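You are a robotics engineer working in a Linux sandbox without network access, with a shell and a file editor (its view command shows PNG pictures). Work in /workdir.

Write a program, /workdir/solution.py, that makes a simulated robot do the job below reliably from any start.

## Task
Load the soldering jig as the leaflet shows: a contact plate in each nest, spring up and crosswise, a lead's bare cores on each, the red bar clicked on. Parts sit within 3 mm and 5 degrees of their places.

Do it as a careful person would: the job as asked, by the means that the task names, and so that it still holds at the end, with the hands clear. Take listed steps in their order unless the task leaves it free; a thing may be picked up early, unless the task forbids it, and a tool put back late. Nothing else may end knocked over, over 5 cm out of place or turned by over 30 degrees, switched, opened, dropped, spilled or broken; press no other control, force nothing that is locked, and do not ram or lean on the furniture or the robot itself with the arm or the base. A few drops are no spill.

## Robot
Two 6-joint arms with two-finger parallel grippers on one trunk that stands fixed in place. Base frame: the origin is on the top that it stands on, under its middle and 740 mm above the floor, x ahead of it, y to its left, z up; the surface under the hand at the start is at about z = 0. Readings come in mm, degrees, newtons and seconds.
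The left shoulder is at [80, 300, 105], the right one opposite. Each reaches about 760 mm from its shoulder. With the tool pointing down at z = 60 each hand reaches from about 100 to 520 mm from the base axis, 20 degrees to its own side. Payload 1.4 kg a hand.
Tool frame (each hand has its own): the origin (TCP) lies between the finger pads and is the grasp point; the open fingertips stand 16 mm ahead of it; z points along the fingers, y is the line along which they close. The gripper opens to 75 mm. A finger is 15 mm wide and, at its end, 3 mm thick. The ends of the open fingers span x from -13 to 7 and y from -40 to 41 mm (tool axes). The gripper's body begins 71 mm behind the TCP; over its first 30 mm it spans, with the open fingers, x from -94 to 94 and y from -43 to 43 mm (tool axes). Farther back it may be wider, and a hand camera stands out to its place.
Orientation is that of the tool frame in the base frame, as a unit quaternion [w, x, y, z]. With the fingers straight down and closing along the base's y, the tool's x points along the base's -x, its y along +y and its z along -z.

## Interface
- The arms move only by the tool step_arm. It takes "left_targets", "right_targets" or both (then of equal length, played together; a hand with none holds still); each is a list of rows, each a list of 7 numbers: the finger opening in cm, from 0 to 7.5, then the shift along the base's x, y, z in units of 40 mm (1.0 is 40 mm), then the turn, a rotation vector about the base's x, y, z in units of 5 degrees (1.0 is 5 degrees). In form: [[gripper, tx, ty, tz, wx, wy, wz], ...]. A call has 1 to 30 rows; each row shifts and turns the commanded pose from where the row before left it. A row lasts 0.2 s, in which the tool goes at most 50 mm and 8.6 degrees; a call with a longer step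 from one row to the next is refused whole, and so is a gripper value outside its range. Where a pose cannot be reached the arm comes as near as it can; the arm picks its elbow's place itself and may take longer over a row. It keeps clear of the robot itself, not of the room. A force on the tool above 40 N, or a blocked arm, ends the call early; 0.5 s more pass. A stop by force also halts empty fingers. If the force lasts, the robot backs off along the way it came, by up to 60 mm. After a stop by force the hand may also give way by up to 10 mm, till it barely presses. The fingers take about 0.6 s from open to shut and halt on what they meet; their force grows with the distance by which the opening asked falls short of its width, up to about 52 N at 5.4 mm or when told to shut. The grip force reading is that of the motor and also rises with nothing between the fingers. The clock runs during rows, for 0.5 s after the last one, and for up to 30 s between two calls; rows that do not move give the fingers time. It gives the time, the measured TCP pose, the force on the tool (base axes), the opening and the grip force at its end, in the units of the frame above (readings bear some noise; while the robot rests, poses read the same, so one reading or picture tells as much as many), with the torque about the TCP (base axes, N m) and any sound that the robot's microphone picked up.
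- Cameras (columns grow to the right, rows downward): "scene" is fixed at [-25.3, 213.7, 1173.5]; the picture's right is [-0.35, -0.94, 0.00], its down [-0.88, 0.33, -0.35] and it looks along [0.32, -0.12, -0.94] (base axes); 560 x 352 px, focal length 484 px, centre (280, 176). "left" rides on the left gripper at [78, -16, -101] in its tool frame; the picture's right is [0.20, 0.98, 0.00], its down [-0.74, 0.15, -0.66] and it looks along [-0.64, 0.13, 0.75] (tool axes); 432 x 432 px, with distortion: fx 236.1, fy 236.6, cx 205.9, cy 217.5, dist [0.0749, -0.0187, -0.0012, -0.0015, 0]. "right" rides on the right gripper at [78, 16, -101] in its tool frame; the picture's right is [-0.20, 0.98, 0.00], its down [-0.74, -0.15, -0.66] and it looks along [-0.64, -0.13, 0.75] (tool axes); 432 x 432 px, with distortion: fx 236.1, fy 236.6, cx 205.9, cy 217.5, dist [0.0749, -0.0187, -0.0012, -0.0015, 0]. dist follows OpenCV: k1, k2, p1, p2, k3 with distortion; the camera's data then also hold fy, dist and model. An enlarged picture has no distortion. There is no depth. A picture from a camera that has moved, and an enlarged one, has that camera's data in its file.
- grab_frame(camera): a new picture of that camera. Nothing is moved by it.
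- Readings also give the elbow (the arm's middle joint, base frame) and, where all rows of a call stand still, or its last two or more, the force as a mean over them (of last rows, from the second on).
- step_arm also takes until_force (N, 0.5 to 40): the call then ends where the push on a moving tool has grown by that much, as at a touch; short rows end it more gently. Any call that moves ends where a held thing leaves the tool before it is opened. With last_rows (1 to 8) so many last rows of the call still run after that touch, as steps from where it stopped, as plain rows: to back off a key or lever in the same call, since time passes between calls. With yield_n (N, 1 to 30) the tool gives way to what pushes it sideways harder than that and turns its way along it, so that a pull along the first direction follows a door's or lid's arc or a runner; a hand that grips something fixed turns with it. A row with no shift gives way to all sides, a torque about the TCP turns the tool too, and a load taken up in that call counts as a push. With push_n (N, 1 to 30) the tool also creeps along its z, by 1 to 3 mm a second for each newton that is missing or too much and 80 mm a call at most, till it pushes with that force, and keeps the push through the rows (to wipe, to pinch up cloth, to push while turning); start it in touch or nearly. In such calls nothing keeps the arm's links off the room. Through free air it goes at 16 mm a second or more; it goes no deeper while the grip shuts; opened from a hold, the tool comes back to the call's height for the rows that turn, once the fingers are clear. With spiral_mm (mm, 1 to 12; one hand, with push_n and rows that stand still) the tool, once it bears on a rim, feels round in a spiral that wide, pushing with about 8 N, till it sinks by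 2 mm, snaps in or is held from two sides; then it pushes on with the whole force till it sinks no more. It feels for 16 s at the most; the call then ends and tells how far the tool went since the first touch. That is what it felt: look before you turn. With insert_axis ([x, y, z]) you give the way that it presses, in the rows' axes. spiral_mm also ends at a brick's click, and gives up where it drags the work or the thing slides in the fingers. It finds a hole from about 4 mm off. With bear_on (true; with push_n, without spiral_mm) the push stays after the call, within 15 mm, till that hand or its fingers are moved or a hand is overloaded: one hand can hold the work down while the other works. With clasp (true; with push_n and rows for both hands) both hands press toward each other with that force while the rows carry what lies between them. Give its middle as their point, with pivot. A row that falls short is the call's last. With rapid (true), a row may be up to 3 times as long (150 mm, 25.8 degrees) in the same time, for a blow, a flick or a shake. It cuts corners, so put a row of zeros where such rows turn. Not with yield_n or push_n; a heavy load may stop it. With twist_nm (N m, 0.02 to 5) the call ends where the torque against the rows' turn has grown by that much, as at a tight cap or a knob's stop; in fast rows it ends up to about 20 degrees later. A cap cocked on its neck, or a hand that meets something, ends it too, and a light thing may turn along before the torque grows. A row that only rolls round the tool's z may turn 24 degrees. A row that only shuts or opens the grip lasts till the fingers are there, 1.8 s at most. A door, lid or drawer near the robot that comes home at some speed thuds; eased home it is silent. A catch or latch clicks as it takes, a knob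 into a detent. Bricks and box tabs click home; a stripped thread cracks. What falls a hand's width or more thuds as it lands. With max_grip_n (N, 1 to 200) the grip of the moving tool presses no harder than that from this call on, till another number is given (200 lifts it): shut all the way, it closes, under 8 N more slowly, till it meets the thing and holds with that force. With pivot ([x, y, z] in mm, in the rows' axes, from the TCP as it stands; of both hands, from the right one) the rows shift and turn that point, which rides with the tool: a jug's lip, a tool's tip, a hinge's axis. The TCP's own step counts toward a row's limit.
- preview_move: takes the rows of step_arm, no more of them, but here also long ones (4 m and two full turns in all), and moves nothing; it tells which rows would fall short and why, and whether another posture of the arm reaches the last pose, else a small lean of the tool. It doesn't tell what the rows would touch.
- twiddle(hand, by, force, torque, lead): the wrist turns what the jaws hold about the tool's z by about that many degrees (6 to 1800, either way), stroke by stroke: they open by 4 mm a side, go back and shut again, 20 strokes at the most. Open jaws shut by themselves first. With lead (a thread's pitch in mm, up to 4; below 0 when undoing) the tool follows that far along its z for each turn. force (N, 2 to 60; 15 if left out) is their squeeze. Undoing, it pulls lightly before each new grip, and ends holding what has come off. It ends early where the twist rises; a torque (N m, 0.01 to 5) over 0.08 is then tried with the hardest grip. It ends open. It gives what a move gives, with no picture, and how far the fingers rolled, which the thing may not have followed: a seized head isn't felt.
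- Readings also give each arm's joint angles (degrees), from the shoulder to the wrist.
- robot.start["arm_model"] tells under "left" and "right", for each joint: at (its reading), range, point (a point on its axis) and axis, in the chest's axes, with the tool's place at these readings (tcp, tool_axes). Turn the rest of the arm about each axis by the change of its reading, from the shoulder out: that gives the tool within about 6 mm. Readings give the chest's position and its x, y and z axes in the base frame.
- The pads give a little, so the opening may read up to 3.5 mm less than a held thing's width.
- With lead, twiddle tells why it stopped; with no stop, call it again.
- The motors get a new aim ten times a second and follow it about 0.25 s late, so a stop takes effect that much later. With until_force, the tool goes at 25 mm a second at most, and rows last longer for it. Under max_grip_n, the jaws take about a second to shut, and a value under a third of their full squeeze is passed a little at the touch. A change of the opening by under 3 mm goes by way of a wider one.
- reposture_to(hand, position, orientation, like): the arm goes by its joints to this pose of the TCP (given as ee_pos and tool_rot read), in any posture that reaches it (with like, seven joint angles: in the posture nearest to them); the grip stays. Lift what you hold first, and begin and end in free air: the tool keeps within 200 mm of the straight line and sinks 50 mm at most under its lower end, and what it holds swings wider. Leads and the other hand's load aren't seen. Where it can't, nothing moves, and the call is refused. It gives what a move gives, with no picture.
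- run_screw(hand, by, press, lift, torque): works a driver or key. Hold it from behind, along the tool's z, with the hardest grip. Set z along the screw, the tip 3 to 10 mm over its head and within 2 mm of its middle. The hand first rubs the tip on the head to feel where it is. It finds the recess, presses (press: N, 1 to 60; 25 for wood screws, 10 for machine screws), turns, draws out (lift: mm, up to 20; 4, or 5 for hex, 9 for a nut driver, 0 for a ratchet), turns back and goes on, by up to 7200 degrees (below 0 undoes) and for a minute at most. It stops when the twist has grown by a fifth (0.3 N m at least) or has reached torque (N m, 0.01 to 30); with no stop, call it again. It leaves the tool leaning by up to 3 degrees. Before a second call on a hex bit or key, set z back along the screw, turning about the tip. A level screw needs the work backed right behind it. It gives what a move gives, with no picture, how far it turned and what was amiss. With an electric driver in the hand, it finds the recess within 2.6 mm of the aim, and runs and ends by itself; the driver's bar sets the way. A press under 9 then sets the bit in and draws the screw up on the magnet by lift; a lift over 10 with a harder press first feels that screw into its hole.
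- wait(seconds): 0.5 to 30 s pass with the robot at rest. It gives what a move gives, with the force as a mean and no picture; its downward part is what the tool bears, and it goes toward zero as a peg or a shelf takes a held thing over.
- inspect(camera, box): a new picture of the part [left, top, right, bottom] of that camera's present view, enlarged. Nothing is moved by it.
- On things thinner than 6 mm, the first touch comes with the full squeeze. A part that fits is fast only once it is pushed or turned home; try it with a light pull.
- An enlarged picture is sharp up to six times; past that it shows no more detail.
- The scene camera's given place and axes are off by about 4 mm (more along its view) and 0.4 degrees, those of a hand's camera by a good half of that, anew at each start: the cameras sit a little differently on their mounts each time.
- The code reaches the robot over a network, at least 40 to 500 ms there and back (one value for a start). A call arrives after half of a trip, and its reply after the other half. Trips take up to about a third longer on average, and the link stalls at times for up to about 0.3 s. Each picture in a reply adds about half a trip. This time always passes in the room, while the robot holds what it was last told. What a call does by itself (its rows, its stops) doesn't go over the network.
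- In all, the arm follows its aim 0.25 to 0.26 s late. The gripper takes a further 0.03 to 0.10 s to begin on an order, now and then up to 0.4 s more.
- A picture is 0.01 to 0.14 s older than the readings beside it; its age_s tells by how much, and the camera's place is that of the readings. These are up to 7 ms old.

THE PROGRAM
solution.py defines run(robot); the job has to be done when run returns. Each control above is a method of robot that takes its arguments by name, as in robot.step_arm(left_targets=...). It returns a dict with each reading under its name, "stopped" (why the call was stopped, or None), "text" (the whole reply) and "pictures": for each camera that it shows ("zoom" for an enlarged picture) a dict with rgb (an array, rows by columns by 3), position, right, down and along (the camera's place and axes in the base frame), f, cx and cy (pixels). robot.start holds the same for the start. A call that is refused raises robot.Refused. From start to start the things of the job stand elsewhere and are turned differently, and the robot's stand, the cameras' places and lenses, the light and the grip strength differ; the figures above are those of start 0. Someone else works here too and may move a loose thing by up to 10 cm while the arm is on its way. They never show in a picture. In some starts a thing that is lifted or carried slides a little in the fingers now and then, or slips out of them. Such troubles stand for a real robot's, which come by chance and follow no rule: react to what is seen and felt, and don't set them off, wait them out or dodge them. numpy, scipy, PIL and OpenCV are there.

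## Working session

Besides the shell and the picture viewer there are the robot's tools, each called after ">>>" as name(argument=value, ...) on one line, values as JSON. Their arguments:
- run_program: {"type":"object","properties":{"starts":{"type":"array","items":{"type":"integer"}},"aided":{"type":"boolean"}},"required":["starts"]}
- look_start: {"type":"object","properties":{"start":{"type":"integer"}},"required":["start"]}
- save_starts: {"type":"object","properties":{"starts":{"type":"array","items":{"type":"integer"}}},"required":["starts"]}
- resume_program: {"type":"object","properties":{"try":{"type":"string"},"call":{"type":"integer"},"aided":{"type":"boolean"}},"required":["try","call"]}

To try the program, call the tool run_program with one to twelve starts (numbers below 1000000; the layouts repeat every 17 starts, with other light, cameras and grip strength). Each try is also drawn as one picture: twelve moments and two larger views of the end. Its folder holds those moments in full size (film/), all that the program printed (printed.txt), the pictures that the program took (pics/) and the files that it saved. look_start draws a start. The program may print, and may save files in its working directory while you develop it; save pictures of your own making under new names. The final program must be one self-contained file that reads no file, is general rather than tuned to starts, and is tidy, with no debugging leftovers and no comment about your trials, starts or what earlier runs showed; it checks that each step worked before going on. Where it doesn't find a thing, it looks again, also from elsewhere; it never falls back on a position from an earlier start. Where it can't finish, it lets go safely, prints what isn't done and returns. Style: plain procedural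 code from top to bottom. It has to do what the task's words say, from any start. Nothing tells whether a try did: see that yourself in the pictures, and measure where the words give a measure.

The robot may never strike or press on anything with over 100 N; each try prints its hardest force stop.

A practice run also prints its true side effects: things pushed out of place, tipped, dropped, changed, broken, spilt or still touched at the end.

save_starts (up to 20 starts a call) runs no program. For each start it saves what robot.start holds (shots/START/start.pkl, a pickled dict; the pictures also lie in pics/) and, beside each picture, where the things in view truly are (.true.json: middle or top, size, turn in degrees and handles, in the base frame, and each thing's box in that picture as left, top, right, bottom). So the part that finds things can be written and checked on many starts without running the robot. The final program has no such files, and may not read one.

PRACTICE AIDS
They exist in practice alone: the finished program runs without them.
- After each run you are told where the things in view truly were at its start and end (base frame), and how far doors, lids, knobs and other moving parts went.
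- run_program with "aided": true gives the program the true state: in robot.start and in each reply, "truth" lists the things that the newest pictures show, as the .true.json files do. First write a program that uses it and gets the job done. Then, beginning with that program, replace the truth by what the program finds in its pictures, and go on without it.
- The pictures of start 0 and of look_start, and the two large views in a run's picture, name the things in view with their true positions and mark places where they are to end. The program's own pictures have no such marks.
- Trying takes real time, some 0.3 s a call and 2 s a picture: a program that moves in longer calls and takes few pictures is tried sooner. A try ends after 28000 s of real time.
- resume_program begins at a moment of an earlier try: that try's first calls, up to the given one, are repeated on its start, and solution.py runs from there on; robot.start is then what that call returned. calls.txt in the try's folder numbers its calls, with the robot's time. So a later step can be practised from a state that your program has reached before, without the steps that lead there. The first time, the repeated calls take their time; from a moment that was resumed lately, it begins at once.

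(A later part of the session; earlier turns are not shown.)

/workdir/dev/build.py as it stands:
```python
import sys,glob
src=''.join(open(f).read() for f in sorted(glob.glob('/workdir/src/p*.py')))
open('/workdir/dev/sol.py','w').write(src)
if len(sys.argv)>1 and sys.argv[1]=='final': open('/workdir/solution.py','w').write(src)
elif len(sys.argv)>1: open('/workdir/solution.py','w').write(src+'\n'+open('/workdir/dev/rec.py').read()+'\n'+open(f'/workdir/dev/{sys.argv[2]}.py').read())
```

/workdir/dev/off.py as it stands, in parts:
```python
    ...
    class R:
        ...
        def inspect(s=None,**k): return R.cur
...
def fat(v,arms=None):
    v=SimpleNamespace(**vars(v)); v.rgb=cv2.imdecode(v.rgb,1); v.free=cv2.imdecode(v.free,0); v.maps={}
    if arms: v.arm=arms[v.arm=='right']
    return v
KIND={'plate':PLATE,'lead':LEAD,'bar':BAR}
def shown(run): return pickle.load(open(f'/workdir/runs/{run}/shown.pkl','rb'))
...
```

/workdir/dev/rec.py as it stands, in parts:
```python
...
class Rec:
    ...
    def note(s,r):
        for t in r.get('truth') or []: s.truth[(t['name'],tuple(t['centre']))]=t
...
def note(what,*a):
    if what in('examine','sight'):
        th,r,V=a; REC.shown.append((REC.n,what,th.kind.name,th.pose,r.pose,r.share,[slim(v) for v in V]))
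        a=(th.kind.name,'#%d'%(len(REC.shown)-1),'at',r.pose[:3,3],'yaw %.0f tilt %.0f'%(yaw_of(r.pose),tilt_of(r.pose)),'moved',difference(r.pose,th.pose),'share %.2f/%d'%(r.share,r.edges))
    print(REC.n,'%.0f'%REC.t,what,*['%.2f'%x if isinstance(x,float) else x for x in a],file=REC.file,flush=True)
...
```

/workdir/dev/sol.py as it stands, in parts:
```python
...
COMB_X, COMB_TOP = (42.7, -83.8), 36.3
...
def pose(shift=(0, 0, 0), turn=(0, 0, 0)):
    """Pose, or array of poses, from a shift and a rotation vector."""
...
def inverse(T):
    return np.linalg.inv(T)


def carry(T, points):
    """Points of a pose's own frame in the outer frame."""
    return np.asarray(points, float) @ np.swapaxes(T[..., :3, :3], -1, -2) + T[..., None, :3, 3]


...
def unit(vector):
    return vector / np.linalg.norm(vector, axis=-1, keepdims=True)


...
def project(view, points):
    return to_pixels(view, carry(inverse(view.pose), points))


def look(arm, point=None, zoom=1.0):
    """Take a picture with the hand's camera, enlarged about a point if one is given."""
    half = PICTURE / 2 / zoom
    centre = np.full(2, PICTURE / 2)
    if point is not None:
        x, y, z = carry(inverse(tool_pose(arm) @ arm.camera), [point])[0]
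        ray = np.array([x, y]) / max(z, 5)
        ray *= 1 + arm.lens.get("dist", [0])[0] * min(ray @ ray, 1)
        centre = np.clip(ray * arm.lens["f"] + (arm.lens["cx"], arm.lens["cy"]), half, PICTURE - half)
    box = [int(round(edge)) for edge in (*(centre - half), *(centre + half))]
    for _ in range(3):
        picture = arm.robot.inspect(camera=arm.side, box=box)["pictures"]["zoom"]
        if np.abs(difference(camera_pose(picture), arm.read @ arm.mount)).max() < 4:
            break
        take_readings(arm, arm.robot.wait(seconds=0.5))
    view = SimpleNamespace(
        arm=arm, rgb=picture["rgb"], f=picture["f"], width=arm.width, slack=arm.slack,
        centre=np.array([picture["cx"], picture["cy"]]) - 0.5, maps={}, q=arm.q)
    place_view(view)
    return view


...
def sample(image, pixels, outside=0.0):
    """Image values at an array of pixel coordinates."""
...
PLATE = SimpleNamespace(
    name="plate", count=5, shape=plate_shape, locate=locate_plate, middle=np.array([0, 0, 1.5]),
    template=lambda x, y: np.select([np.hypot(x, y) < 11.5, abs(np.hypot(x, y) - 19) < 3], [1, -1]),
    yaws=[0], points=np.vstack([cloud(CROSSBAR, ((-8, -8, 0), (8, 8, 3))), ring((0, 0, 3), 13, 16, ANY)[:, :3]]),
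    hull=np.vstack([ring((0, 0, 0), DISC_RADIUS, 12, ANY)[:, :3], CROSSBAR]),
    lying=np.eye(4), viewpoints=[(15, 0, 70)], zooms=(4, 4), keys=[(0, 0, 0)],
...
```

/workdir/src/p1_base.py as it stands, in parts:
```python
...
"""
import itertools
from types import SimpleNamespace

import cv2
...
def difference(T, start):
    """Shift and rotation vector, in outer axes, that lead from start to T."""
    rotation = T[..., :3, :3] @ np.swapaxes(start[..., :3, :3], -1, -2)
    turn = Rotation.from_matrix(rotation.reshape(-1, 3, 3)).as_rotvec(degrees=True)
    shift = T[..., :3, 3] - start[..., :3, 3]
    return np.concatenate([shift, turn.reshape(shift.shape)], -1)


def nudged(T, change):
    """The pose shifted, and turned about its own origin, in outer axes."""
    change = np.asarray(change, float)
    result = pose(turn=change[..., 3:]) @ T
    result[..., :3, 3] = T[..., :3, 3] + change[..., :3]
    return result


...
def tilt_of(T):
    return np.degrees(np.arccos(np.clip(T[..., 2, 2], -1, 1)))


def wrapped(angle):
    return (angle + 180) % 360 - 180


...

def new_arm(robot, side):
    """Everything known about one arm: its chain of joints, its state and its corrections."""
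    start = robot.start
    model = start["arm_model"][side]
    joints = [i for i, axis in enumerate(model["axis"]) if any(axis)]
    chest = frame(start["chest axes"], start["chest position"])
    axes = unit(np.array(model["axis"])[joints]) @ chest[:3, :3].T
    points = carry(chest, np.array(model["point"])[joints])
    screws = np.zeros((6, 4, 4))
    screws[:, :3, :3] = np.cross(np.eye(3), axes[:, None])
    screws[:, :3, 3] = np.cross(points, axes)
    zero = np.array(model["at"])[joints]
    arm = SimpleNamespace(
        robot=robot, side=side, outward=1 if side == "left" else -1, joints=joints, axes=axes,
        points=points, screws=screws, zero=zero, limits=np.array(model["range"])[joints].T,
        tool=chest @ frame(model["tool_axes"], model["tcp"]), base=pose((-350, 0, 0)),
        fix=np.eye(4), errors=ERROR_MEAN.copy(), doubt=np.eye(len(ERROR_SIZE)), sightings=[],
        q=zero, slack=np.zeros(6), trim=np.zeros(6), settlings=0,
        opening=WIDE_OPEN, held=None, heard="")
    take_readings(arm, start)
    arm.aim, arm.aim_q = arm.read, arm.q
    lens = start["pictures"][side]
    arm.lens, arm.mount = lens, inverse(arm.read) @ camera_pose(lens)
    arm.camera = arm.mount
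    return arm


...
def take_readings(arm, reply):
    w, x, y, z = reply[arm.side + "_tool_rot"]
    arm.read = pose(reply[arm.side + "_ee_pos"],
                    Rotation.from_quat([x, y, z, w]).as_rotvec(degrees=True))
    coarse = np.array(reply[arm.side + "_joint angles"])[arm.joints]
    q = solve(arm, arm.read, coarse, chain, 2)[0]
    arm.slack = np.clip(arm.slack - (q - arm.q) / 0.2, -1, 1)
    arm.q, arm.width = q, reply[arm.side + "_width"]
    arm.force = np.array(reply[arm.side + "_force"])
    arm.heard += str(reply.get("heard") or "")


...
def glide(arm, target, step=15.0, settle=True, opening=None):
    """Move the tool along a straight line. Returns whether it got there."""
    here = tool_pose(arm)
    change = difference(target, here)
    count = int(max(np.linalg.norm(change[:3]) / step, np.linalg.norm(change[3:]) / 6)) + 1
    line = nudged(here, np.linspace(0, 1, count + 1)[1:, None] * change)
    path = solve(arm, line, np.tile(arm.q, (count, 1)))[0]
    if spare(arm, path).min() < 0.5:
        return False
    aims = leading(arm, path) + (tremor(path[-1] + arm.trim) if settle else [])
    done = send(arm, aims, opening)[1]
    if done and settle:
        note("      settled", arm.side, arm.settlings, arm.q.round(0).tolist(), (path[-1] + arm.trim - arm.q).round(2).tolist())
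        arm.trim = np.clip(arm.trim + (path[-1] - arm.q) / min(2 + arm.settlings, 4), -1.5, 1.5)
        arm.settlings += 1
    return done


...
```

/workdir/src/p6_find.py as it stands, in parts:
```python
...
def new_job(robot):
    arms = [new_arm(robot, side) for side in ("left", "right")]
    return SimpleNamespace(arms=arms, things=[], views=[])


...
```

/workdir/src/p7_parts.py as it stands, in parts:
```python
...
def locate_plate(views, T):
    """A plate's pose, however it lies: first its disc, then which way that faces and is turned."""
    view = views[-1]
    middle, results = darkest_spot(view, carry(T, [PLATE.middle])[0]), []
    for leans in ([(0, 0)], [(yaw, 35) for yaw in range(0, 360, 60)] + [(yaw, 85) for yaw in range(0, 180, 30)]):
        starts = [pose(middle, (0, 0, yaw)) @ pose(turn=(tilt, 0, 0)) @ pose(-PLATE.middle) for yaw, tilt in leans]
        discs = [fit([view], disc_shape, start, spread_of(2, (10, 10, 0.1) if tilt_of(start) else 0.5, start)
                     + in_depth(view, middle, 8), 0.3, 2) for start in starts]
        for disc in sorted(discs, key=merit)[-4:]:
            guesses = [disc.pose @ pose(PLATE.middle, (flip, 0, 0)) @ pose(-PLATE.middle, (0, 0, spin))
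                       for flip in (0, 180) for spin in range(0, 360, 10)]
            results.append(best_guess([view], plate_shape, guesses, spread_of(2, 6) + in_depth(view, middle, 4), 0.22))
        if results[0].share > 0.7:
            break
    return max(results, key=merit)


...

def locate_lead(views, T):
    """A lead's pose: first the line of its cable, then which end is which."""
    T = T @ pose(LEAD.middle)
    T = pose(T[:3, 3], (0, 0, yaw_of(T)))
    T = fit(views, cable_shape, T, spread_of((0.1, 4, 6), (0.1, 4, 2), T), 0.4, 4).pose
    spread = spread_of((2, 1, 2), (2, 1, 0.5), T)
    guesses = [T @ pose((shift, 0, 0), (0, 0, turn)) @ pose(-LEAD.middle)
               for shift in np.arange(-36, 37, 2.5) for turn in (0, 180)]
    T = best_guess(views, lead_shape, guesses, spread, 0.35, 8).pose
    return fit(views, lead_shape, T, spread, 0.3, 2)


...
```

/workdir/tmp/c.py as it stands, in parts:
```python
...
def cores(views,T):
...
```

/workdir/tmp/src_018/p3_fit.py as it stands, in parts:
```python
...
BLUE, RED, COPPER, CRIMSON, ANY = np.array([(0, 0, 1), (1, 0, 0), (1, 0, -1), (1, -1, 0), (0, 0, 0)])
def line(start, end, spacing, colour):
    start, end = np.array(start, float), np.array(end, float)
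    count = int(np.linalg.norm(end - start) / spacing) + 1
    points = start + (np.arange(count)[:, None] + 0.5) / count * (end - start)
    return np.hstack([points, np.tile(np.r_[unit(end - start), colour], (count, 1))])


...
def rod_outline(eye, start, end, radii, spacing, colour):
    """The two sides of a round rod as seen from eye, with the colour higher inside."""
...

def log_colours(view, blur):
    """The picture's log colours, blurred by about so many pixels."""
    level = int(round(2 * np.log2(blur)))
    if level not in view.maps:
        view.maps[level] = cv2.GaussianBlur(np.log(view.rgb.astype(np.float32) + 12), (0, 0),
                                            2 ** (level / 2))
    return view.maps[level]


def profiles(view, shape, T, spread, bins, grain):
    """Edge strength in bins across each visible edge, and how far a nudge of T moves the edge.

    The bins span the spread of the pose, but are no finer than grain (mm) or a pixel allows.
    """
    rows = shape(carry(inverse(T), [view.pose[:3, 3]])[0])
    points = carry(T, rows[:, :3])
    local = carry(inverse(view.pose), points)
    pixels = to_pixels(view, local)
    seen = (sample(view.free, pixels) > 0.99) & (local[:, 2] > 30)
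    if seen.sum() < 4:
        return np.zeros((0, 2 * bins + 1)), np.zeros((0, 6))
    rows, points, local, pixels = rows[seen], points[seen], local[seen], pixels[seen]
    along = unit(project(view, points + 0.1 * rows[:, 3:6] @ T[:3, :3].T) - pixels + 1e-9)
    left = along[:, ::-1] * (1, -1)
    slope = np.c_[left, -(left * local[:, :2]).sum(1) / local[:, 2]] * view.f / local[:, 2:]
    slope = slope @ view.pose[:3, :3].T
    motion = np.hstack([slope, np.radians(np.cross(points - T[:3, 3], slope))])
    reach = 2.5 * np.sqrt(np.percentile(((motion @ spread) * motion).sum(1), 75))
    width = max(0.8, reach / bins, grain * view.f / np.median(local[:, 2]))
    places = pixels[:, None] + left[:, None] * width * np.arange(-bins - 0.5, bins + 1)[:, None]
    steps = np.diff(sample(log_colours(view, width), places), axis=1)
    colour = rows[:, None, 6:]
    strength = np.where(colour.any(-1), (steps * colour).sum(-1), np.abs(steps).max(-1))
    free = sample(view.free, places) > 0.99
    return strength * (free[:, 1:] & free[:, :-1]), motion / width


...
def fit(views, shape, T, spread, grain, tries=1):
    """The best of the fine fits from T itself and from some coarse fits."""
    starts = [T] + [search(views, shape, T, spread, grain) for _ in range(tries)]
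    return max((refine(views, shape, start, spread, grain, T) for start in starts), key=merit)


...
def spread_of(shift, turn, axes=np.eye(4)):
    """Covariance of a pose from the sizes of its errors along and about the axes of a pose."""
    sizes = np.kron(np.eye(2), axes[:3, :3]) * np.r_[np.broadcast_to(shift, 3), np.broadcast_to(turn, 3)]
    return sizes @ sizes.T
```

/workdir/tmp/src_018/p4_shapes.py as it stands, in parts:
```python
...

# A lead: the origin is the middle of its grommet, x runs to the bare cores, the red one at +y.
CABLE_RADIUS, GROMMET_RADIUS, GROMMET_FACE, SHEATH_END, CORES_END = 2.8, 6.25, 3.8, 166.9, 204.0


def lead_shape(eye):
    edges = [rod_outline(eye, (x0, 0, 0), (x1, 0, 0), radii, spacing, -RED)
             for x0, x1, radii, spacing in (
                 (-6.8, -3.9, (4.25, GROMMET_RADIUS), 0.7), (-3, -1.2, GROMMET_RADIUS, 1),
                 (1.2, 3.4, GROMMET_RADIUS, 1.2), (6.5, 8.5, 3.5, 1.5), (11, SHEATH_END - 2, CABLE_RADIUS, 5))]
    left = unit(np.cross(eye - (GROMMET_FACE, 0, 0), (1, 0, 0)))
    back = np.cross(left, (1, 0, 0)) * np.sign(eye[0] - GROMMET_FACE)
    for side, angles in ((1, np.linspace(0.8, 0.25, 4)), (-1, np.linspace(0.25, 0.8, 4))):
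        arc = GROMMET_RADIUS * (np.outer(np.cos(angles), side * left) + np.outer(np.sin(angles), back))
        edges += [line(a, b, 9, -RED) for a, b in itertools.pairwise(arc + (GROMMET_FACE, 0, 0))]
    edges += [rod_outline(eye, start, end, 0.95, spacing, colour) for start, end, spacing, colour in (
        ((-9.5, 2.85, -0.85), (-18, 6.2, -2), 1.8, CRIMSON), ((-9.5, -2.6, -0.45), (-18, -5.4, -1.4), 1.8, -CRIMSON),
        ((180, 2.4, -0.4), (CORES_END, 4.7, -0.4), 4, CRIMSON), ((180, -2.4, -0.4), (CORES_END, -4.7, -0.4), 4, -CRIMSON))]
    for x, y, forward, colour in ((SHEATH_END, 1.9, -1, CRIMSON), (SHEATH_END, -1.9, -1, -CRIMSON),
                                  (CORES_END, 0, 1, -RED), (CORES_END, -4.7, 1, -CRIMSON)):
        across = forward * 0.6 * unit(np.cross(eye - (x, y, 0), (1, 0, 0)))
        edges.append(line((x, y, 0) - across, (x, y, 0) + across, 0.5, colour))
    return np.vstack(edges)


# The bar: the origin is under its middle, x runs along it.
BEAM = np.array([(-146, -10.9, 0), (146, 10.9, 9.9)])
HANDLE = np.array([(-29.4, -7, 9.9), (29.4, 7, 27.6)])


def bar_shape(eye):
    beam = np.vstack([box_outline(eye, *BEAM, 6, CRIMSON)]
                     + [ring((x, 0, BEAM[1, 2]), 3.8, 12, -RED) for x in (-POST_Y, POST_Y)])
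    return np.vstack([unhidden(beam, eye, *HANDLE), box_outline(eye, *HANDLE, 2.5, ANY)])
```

View /workdir/tmp/m.png

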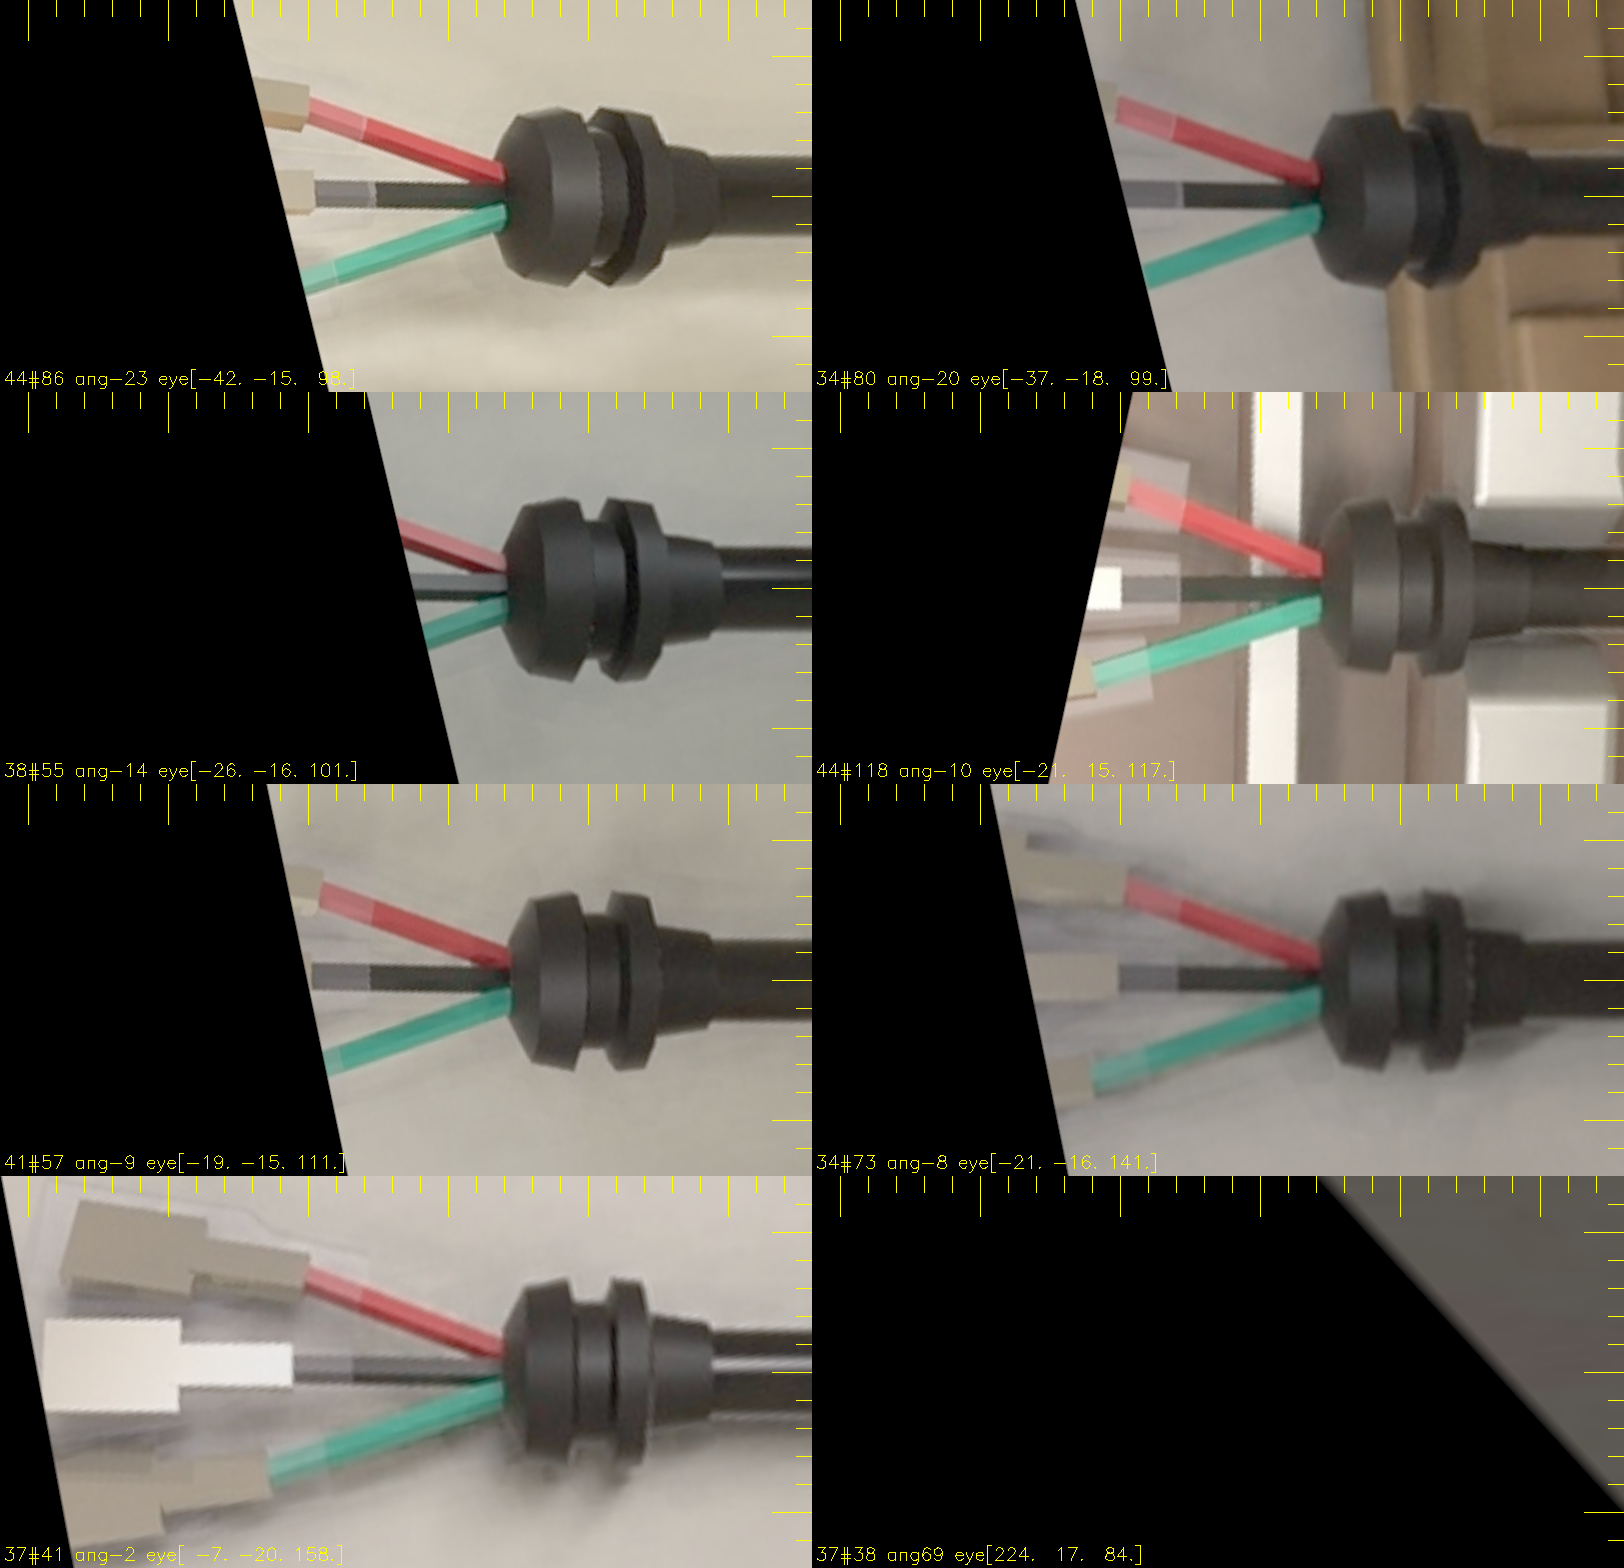

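```bash
cd /workdir && cat > tmp/s.py <<'E'
import re,sys,glob
import numpy as np
vec=lambda s:np.array(s.split(),float)
for f in sorted(glob.glob(f'runs/{sys.argv[1]}*/log.txt')):
    kind=None; rows=[]; cur=None; conf={}
    for l in open(f):
        w=l.split()
        if len(w)<3: continue
        V=re.findall(r'\[([^\]]*)\]',l)
        if w[2]=='plan': kind=w[3]; cur=None if w[5]=='None' or kind!=sys.argv[2] else dict(y=vec(V[0])[1],h=[],d=[],p=vec(V[1])[3:5]); rows+=[cur] if cur else []
        elif cur and w[2]=='hover': cur['h'].append(vec(V[0]))
        elif cur and w[2]=='down': cur['d'].append((vec(V[0]),vec(V[1])))
        elif cur and w[2]=='left': cur['l']=vec(V[0]); cur=None
        elif w[2]=='examine' and w[3]=='plate' and abs(vec(V[0])[0]-118.3)<3:
            for r in rows[::-1]:
                if abs(r['y']-vec(V[0])[1])<5: r.setdefault('c',vec(V[1])); break
    fm=lambda v:'%4.1f %4.1f %4.1f t%3.1f y%4.1f'%(*v[:3],np.hypot(*v[3:5]),v[5])
    for r in rows:
        if r['d']: print(f[14:16],'%4d'%r['y'],'p%2d'%np.hypot(*r['p']),'h%d d%d'%(len(r['h']),len(r['d'])),'F%4.1f'%r['d'][-1][0][2],fm(r['d'][-1][1]),'|',fm(r['l']) if 'l' in r else '','|',fm(r['c']) if 'c' in r else '')
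E
python3 tmp/s.py 022 plate
```

```text
34 -100 p22 h1 d1 F 3.0  0.7  1.4  3.0 t0.4 y 0.3 | -0.5 -0.2  2.2 t0.6 y 0.1 | -0.1  0.5  0.6 t0.2 y-0.7
34  -50 p38 h1 d1 F 1.4  0.7  0.9  0.9 t1.3 y 0.0 |  0.8  0.5  0.6 t0.3 y-0.4 |  1.2  0.1  0.5 t0.4 y-0.5
34    0 p38 h1 d1 F 0.6  0.8  1.9  1.4 t0.2 y 0.3 |  0.5  0.3  0.5 t0.5 y 0.1 |  0.7 -0.3  0.6 t0.5 y 0.0
34  100 p22 h1 d2 F 1.7 -0.1 -0.6  1.1 t0.8 y-0.5 | -0.2 -0.2  1.0 t0.4 y-0.5 |  0.3 -0.2  0.4 t0.5 y 0.0
34   50 p22 h1 d1 F 0.6  0.1  0.0  0.6 t0.5 y-0.1 |  0.3 -0.7  0.9 t1.0 y 0.6 |  0.2 -0.7  0.3 t0.0 y 0.8
37    0 p11 h3 d1 F 1.1 -0.0 -0.7 -0.1 t0.7 y 0.1 | -0.1 -0.2  0.2 t0.6 y 0.5 | -0.4  1.4 -0.0 t0.4 y 0.3
37 -100 p22 h2 d1 F 0.5  0.3 -1.5  1.0 t0.0 y-0.2 |  0.3 -0.3  0.5 t0.2 y-0.3 |  0.3  0.7  0.4 t0.3 y-0.3
37  100 p11 h3 d1 F-0.2 -0.0 -0.4  0.2 t0.1 y-0.1 | -0.1 -0.3  0.3 t0.5 y 0.1 | -0.3  0.7  0.1 t0.1 y 0.1
37   50 p 0 h3 d1 F-0.3  0.4 -1.2  0.5 t0.6 y-0.2 |  0.3 -1.1  0.3 t0.2 y-0.2 |  0.3 -0.3  1.2 t0.5 y-0.1
37  -50 p 0 h4 d1 F 0.6 -1.5 -0.8  2.5 t0.3 y-0.2 |  0.1 -0.4  2.3 t0.6 y 0.0 | -0.2  0.9 -0.2 t0.1 y-0.1
38    0 p11 h1 d1 F 0.7  0.6 -0.4  2.5 t0.4 y-0.1 |  0.1  0.2  1.7 t1.0 y 0.2 |  0.2  0.1  0.8 t0.1 y 0.1
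38  100 p38 h3 d6 F 1.5  0.3  0.9  3.2 t0.6 y 0.0 |  0.4 -0.3  1.4 t0.4 y-0.6 | -0.2  0.6  0.1 t0.1 y-0.5
38   50 p 0 h1 d1 F-1.1 -0.1 -0.5  0.1 t0.4 y-0.0 | -0.1  0.2  0.5 t0.6 y 0.4 | -0.5  1.2 -0.0 t0.3 y 0.3
38  -50 p 0 h1 d1 F-0.8  0.0  0.3 -0.0 t0.6 y 0.0 |  0.0  0.0  0.1 t0.9 y-0.3 |  0.1 -0.5  0.8 t0.7 y-0.2
38 -100 p11 h1 d1 F 0.4  0.1  0.1 -0.5 t0.2 y 0.1 |  0.1 -0.2 -0.0 t0.4 y 0.1 |  0.9 -0.8  0.5 t0.9 y 0.0
40 -100 p 0 h1 d1 F 0.7  0.6 -0.8  2.1 t0.1 y 0.3 |  0.4 -0.8  2.0 t0.7 y-0.4 |  0.2  0.0  0.8 t0.1 y-0.4
40  -50 p 0 h3 d1 F 0.7  1.2 -0.1  1.7 t0.2 y 0.1 |  0.0  0.3  1.3 t0.7 y 0.1 | -0.2  1.0  0.0 t0.3 y-0.0
40    0 p 0 h2 d1 F 1.3 -0.0 -1.1 -0.6 t0.2 y-0.0 | -0.1 -0.8 -0.6 t0.7 y-0.2 |  0.5  0.7  0.5 t0.2 y-0.3
40   50 p22 h1 d1 F 0.3  0.2  1.1  0.3 t0.9 y 0.2 | -0.0 -0.4 -0.6 t0.3 y-0.2 |  0.2 -0.3  0.8 t0.1 y-0.3
40  100 p22 h2 d1 F-0.8  0.2  1.2 -0.1 t0.5 y 0.5 |  0.3  0.4  0.1 t0.4 y-0.1 | -0.1 -0.5 -0.1 t0.2 y 0.0
41  100 p22 h2 d1 F-0.1  0.6 -0.8  2.9 t0.4 y-0.3 |  0.6 -1.5  2.5 t2.0 y-1.0 |  0.4 -1.1 -0.4 t3.9 y-1.2
41    0 p11 h2 d1 F 0.1 -0.4 -1.0 -0.0 t0.6 y-0.1 | -0.6 -0.4  0.2 t0.4 y 0.1 | -0.8  0.9  0.1 t0.3 y-0.1
41   50 p 0 h4 d1 F 0.1 -0.1 -0.4  2.1 t0.4 y 0.2 |  0.0 -0.2  2.0 t0.4 y 0.1 | -0.2  0.7  0.4 t0.0 y-0.0
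41 -100 p38 h1 d1 F 1.2  1.0 -0.7  2.6 t0.5 y 0.5 |  0.6 -0.0  1.4 t2.9 y 0.0 |  0.2  2.5  1.9 t2.1 y 0.5
41  -50 p 0 h1 d1 F 0.2 -0.1  0.4 -0.3 t0.5 y 0.2 | -0.1  0.1 -0.0 t1.4 y-0.1 |  0.5 -1.2  0.5 t0.2 y 0.2
41 -100 p22 h2 d1 F-0.8 -0.5 -1.0  1.2 t0.5 y 0.2 | -0.0  0.2  0.8 t0.4 y-0.0 |  0.8 -0.7 -0.1 t0.4 y 0.3
44 -100 p11 h2 d1 F-0.9 -0.4 -0.1 -0.6 t0.3 y-0.0 |  0.6  0.4 -0.5 t0.4 y-0.4 |  0.0  0.6  1.2 t0.2 y-0.3
44  -50 p22 h1 d1 F-0.7  0.8  1.1  1.7 t0.4 y 0.0 |  0.3  0.0  1.0 t0.3 y-0.6 |  0.9  0.5  0.1 t0.2 y-0.8
44  100 p11 h1 d1 F 0.6  0.2 -0.2  2.0 t0.1 y 0.0 |  0.1  1.0  1.6 t0.2 y 0.5 | -0.1  1.3 -0.0 t0.3 y 0.3
44   50 p 0 h1 d1 F 0.9 -0.5  0.3  0.0 t0.2 y 0.0 | -0.4 -0.1  0.5 t0.4 y-0.2 | -0.5 -0.5  0.1 t0.7 y 0.0
44    0 p38 h1 d2 F-0.3  0.7  1.6  2.7 t0.3 y 0.1 |  0.3 -0.4  0.7 t0.1 y-0.4 |  1.2 -0.0  0.5 t0.2 y-1.0
47    0 p11 h1 d1 F 0.3 -0.0  0.2 -0.1 t0.3 y 0.2 | -0.0 -0.3  0.3 t0.8 y 0.0 |  0.8 -0.9  0.4 t0.9 y 0.1
47   50 p11 h1 d1 F 0.9  0.2 -0.4  1.7 t0.7 y 0.5 |  0.3 -0.6  1.9 t0.6 y 0.1 |  0.3 -0.8  0.7 t0.4 y 0.1
47  100 p11 h3 d1 F 0.2  0.1 -1.4  0.3 t0.8 y 0.0 |  0.1 -0.4  0.3 t0.9 y 0.1 |  0.7  0.3  0.2 t0.4 y 0.4
47  -50 p31 h1 d1 F-0.3  0.6 -1.9 -0.2 t0.9 y-0.0 |  0.4 -1.1 -0.1 t0.4 y-0.2 |  2.0 -0.1 -0.5 t1.1 y 0.2
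47 -100 p22 h2 d1 F-0.2 -0.4  0.0  0.0 t0.4 y-0.0 | -0.3 -0.4 -0.1 t0.4 y 0.3 |  0.8 -1.0  0.4 t0.9 y 0.3
49  100 p22 h1 d1 F 1.0  0.2  0.6  0.4 t0.7 y 0.0 |  0.3 -0.1  0.6 t0.4 y 0.0 |  0.3 -0.9  0.8 t0.7 y 0.1
49   50 p 0 h2 d1 F-0.1 -0.2  0.5  0.3 t0.2 y 0.1 |  0.1 -0.2  0.5 t1.1 y-0.1 |  0.0 -1.2  0.3 t0.3 y 0.1
49    0 p 0 h1 d1 F-0.2  0.1  0.7 -0.5 t0.4 y 0.3 |  0.1  0.2 -0.1 t1.1 y-0.0 |  0.2 -1.1  0.3 t0.4 y 0.3
49  -50 p11 h1 d1 F 0.8  0.2 -0.4  0.1 t0.5 y 0.1 | -0.0  0.0  0.4 t0.5 y 0.3 | -0.2  0.4  0.5 t0.3 y 0.3
49 -100 p11 h1 d1 F 0.3  0.2 -0.1  1.4 t0.4 y-0.1 |  0.0  0.4  1.1 t0.1 y-0.0 |  0.1  0.3  0.7 t0.4 y-0.3
```

```bash
cd /workdir && cp -r src tmp/src_022 && python3 - <<'E'
import re
p='src/p4_shapes.py'; s=open(p).read()
a=s.index('# A lead: the origin'); b=s.index('# The bar: the origin')
s=s[:a]+'''# A lead: the origin is the middle of its grommet, x runs to the bare cores, the red one at +y.
CABLE_RADIUS, CORE_RADIUS, SHEATH_END, CORES_END = 2.8, 0.95, 166.9, 204.0
GROMMET = np.array([(-6.1, 2.7), (-4.3, 5.7), (-1.3, 6.35), (-1.29, 4.75), (1.6, 4.75), (1.61, 6.4),
                    (4.1, 6.15), (4.11, 3.8), (8.9, 3.3)])     # x and radius
CORES = np.array([[[(-8, 2.3, -0.65), (-16, 5.3, -1.7)], [(180, 2.4, -0.4), (CORES_END, 4.7, -0.4)]],
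                  [[(-8, -2.1, -0.3), (-18, -5.4, -1.4)], [(180, -2.4, -0.4), (CORES_END, -4.7, -0.4)]]])


def grommet_outline(eye):
    """The grommet's outline, which is that of all its cross sections seen at a slant."""
    slant = max(abs(eye[0]) / np.hypot(eye[1], eye[2]), 0.02)
    sections, x = np.arange(GROMMET[0, 0], GROMMET[-1, 0], 0.1), np.arange(-10, 8.5, 0.1)
    squares = np.interp(sections, *GROMMET.T) ** 2 - ((x[:, None] - sections) / slant) ** 2
    curve = np.c_[x, np.sqrt(squares.max(1).clip(0))]
    curve = curve[curve[:, 1] > 1]
    length = np.r_[0, np.linalg.norm(np.diff(curve, axis=0), axis=1).cumsum()]
    before, points, after = [np.transpose([np.interp(np.arange(2.5, length[-1], 1.1) + step, length, column)
                                           for column in curve.T]) for step in (-0.2, 0, 0.2)]
    left = unit(np.cross(eye, (1, 0, 0)))
    return np.vstack([np.c_[points @ plane, -side * unit(after - before) @ plane, np.tile(-RED, (len(points), 1))]
                      for side, plane in ((-1, [(1, 0, 0), -left]), (1, [(1, 0, 0), left]))])


def lead_shape(eye):
    edges = [grommet_outline(eye), rod_outline(eye, (11, 0, 0), (SHEATH_END - 2, 0, 0), CABLE_RADIUS, 5, -RED)]
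    for (rear, front), colour in zip(CORES, (CRIMSON, -CRIMSON)):
        edges += [rod_outline(eye, *rear, CORE_RADIUS, 1.8, colour), rod_outline(eye, *front, CORE_RADIUS, 3, colour)]
    for x, y, forward, colour in ((SHEATH_END, 1.9, -1, CRIMSON), (SHEATH_END, -1.9, -1, -CRIMSON),
                                  (CORES_END, 0, 1, -RED), (CORES_END, -4.7, 1, -CRIMSON)):
        across = forward * 0.6 * unit(np.cross(eye - (x, y, 0), (1, 0, 0)))
        edges.append(line((x, y, 0) - across, (x, y, 0) + across, 0.5, colour))
    return np.vstack(edges)


'''+s[b:]
open(p,'w').write(s)
p='src/p3_fit.py'; s=open(p).read()
s=s.replace('''def log_colours(view, blur):''','''def behind_comb(points, eye):
    """Whether one of the jig's combs stands between each point and eye."""
    rays, hidden = eye - points + 1e-9, False
    for face in np.add.outer(COMB_X, (-5, 5)).flat:
        part = (face - points[..., 0]) / rays[..., 0]
        _, y, z = np.moveaxis(points + part[..., None] * rays, -1, 0)
        hidden = hidden | (part > 0) & (part < 1) & (abs(y) < 115) & (z < COMB_TOP - 1.5)
    return hidden


def log_colours(view, blur):''')
s=s.replace("seen = (sample(view.free, pixels) > 0.99) & (local[:, 2] > 30)","seen = (sample(view.free, pixels) > 0.99) & (local[:, 2] > 30) & ~behind_comb(points, view.pose[:3, 3])")
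open(p,'w').write(s)
E
cat > tmp/c4.py <<'E'
import sys; sys.path.insert(0,'/workdir/dev')
from off import *
C=[]
for run in sorted(glob.glob('runs/022*')):
    for i,(n,what,k,T0,T,share,V) in enumerate(shown(run[5:])):
        if k=='lead' and what=='sight': C.append((run[-2:],i,T,share,V[0]))
rng=np.random.default_rng(0); R=[]; t0=time.time()
for run,i,T,share,v in C[::3]:
    v=fat(v); eye=carry(inverse(T),[v.pose[:3,3]])[0]; focus=(18,0,0) if eye[0]<100 else (150,0,0)
    lever=np.eye(6); lever[:3,3:]=-np.radians(np.cross(np.eye(3),T[:3,:3]@focus)).T
    sp=lever@spread_of((3,1,1),(2,1,.7),T)@lever.T; xs=[]
    for dx in(0,-4.5,4.5):
        r=fit([v],lead_shape,T@pose((dx,0,0)),sp,.25,2); xs.append(((inverse(T)@r.pose)[:3,3],r.share))
    R.append((run,i,eye[0]>100,share,xs[0][1],*xs[0][0],xs[1][0][0]-xs[0][0][0],xs[2][0][0]-xs[0][0][0]))
A=np.array([r[2:] for r in R],float); print(time.time()-t0,len(A)); print(np.percentile(A[A[:,0]==0],(5,25,50,75,95),axis=0))
for r in R:
    if r[2] or max(abs(r[5]),abs(r[8]),abs(r[9]))>1.2 or r[4]<.42: print(r[0],r[1],np.array(r[2:],float))
E
python3 tmp/c4.py
```

```text
29.885441541671753 96
[[ 0.    0.33  0.4  -0.12 -0.07 -0.87 -4.35  0.01]
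 [ 0.    0.48  0.5   0.08 -0.   -0.55 -0.1   0.02]
 [ 0.    0.52  0.57  0.19  0.05 -0.38 -0.04  0.03]
 [ 0.    0.57  0.63  0.31  0.09 -0.19 -0.02  0.06]
 [ 0.    0.66  0.7   0.71  0.15  0.28 -0.01  0.59]]
37 38 [ 1.    0.66  0.65 -0.53 -0.08  0.14 -0.25  0.26]
38 55 [ 0.    0.63  0.67 -0.13 -0.08  0.48 -5.08  0.02]
38 58 [ 0.    0.51  0.5   0.88  0.01 -0.54 -6.09  0.01]
38 79 [ 0.    0.4   0.39  0.06  0.09 -0.47 -0.01  0.02]
49 76 [ 0.    0.56  0.65  0.09 -0.07  0.51 -5.59  0.04]
49 79 [ 0.    0.5   0.4  -0.51 -0.02 -0.3  -0.02  5.98]
49 82 [ 0.    0.52  0.41  1.39  0.12 -0.24 -0.05  3.05]
49 85 [ 0.    0.48  0.5   3.63 -0.04 -0.25 -5.47  0.04]
49 90 [ 0.    0.48  0.53  0.36 -0.02 -0.15 -4.21  0.09]
49 96 [ 0.    0.24  0.35  0.92 -0.35 -0.01 -4.57  0.83]
49 99 [ 0.    0.47  0.47  0.12 -0.06  0.02 -1.58  0.11]
49 109 [ 0.    0.33  0.42  0.19  0.28  0.01 -3.62  4.98]
49 112 [ 0.    0.31  0.35 -0.11  0.09  0.07 -0.02  0.02]
49 122 [ 0.    0.51  0.52  0.55 -0.06 -0.14 -1.85  0.08]
49 128 [ 0.    0.28  0.37 -0.09 -0.12  0.14 -1.02  0.54]
49 139 [ 0.    0.41  0.4   0.32  0.06 -0.5  -0.09  0.05]
49 145 [ 0.    0.38  0.35  0.62 -0.02 -0.36 -2.43 -2.29]
49 148 [ 0.    0.47  0.43  0.14  0.03 -0.39 -4.26  0.05]
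```

```bash
cd /workdir && python3 - <<'E'
def sub(p,*pairs):
    s=open(p).read()
    for a,b in pairs:
        assert s.count(a)==1,(p,a,s.count(a)); s=s.replace(a,b)
    open(p,'w').write(s)
sub('src/p1_base.py',
 ('''def wrapped(angle):''','''def roll_of(T):
    return np.degrees(np.arctan2(T[..., 2, 1], T[..., 2, 2]))


def rolled(T, angle):
    """The pose turned about its own x axis."""
    return T @ pose(turn=np.multiply.outer(angle, (1, 0, 0)))


def wrapped(angle):'''),
 ('def new_arm(robot, side):','def new_arm(robot, side, sounds):'),
 ('held=None, heard="")','held=None, sounds=sounds)'),
 ('''    arm.heard += str(reply.get("heard") or "")
''','''    listen(arm, reply)


def listen(arm, reply):
    arm.sounds += re.findall("snap|pop", str(reply.get("heard")))
'''),
 ('import itertools\n','import itertools\nimport re\n'),
 ('/ min(2 + arm.settlings, 4)','/ min(1.5 + arm.settlings, 4)'),
 ('''        note("      settled", arm.side, arm.settlings, arm.q.round(0).tolist(), (path[-1] + arm.trim - arm.q).round(2).tolist())
''',''),
 ('''        picture = arm.robot.inspect(camera=arm.side, box=box)["pictures"]["zoom"]
''','''        reply = arm.robot.inspect(camera=arm.side, box=box)
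        listen(arm, reply)
        picture = reply["pictures"]["zoom"]
'''))
sub('src/p6_find.py',
 ('''    arms = [new_arm(robot, side) for side in ("left", "right")]
    return SimpleNamespace(arms=arms, things=[], views=[])''','''    sounds = []
    arms = [new_arm(robot, side, sounds) for side in ("left", "right")]
    return SimpleNamespace(arms=arms, things=[], views=[], sounds=sounds)'''))
sub('src/p7_parts.py',
 ('''        for disc in sorted(discs, key=merit)[-4:]:
            guesses = [disc.pose @ pose(PLATE.middle, (flip, 0, 0)) @ pose(-PLATE.middle, (0, 0, spin))
                       for flip in (0, 180) for spin in range(0, 360, 10)]
''','''        for disc, turn in itertools.product(sorted(discs, key=merit)[-3:], (0, 180)):
            centred = disc.pose @ pose(PLATE.middle)
            centred = nudged(centred, np.r_[0, 0, 0, turn * unit(centred[:3, 3] - view.pose[:3, 3])])
            guesses = [rolled(centred, flip) @ pose(-PLATE.middle, (0, 0, spin))
                       for flip in (0, 180) for spin in range(0, 360, 10)]
'''),
 ('''def locate_lead(views, T):
    """A lead's pose: first the line of its cable, then which end is which."""''',
 '''def core_contrast(views, T):
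    """How much redder the views are along a lead's red core than along its green one."""
    points = carry(T, np.linspace(CORES[..., 0, :], CORES[..., 1, :], 7, axis=2).reshape(2, -1, 3))
    contrasts = []
    for view in views:
        pixels = project(view, points)
        red, green = sample(log_colours(view, 1), pixels) @ CRIMSON
        seen = (sample(view.free, pixels) > 0.99) & ~behind_comb(points, view.pose[:3, 3])
        contrasts += list((red - green)[seen.all(0)])
    return sum(contrasts) / max(len(contrasts), 8)


def locate_lead(views, T):
    """A lead's pose: first the line of its cable, then which end is which, then its roll.
    A dark line counts for little unless it ends in coloured cores."""'''),
 ('''    return fit(views, lead_shape, T, spread, 0.3, 2)
''','''    result = fit(views, lead_shape, T, spread, 0.3, 2)
    if core_contrast(views, result.pose) < 0.4:
        T = max(rolled(result.pose, np.arange(0, 360, 30)), key=lambda T: core_contrast(views, T))
        result = fit(views, lead_shape, T, spread, 0.3, 2)
    result.share *= np.clip(0.4 + core_contrast(views, result.pose), 0.5, 1.4)
    return result
'''))
E
cat > tmp/c5.py <<'E'
import sys; sys.path.insert(0,'/workdir/dev')
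from off import *
for run in sys.argv[2:]:
    row=[]; seen=[]
    for i,(n,what,k,T0,T,share,V) in enumerate(shown(run)):
        if k==sys.argv[1] and what=='examine' and not (abs(T0[:3,3]-KIND[k].places[:,:3,3]).max(1).min()<1e-6):
            if sum(np.linalg.norm(T0[:3,3]-p)<25 for p in seen)>2: continue
            seen.append(T0[:3,3]); V=[fat(v) for v in V]; t0=time.time(); r=KIND[k].locate(V,T0); d=difference(r.pose,T)
            row.append('%d:%.2f>%.2f'%(i,share,r.share)+(' c%.2f r%.0f'%(core_contrast(V,r.pose),roll_of(r.pose)) if k=='lead' else ' t%.0f'%tilt_of(r.pose))+(' d%.0f/%.0f'%(np.linalg.norm(d[:3]),np.linalg.norm(d[3:])) if np.abs(d).max()>3 else ''))
    print(run[-2:],' | '.join(row),'%.1fs'%(time.time()-t0),flush=True)
E
(python3 tmp/c5.py lead 022_start34 022_start40 022_start49 022_start44 022_start41 > tmp/o1 2>&1 &); sleep 3; python3 tmp/c5.py plate 022_start44 022_start40 022_start47 022_start38 022_start41; sleep 5; cat tmp/o1
```

```text
44 0:0.67>0.64 t0 | 7:0.40>0.40 t33 d4/3 | 14:0.37>0.36 t36 d6/171 | 15:0.34>0.37 t151 | 16:0.43>0.35 t34 d3/19 | 21:0.68>0.69 t1 | 27:0.60>0.59 t1 | 33:0.58>0.37 t132 d2/127 2.7s
40 0:0.63>0.60 t1 | 6:0.55>0.53 t25 | 12:0.57>0.55 t0 | 19:0.50>0.51 t147 | 30:0.53>0.51 t1 | 43:0.26>0.23 t91 | 44:0.16>0.20 t90 d6/54 | 45:0.59>0.54 t1 2.3s
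47 0:0.59>0.58 t0 | 1:0.62>0.58 t0 | 8:0.25>0.39 t29 d6/179 | 9:0.59>0.55 t28 | 13:0.57>0.53 t31 | 20:0.66>0.64 t1 | 27:0.54>0.51 t27 | 34:0.67>0.63 t1 | 42:0.62>0.61 t0 | 49:0.16>0.18 t58 d12/154 | 50:0.16>0.20 t77 d1/168 | 51:0.53>0.50 t0 | 52:0.65>0.63 t0 | 54:0.63>0.65 t0 | 71:0.58>0.55 t1 | 72:0.64>0.60 t0 2.3s
38 0:0.61>0.61 t0 | 1:0.60>0.61 t1 | 7:0.45>0.45 t2 | 21:0.67>0.63 t0 | 28:0.55>0.58 t0 | 34:0.55>0.48 t86 | 39:0.69>0.67 t1 | 40:0.62>0.61 t0 2.3s
41 0:0.67>0.68 t0 | 1:0.65>0.66 t1 | 8:0.62>0.61 t1 | 15:0.69>0.70 t0 | 21:0.53>0.49 t35 | 28:0.70>0.65 t0 | 40:0.57>0.53 t6 2.2s
Traceback (most recent call last):
  File "/workdir/tmp/c5.py", line 9, in <module>
    row.append('%d:%.2f>%.2f'%(i,share,r.share)+(' c%.2f r%.0f'%(core_contrast(V,r.pose),roll_of(r.pose)) if k=='lead' else ' t%.0f'%tilt_of(r.pose))+(' d%.0f/%.0f'%(np.linalg.norm(d[:3]),np.linalg.norm(d[3:])) if np.abs(d).max()>3 else ''))
                                                                 ^^^^^^^^^^^^^
NameError: name 'core_contrast' is not definedTraceback (most recent call last):
  File "<stdin>", line 6, in <module>
  File "<stdin>", line 4, in sub
AssertionError: ('src/p1_base.py', '        picture = arm.robot.inspect(camera=arm.side, box=box)["pictures"]["zoom"]\n', 0)
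```

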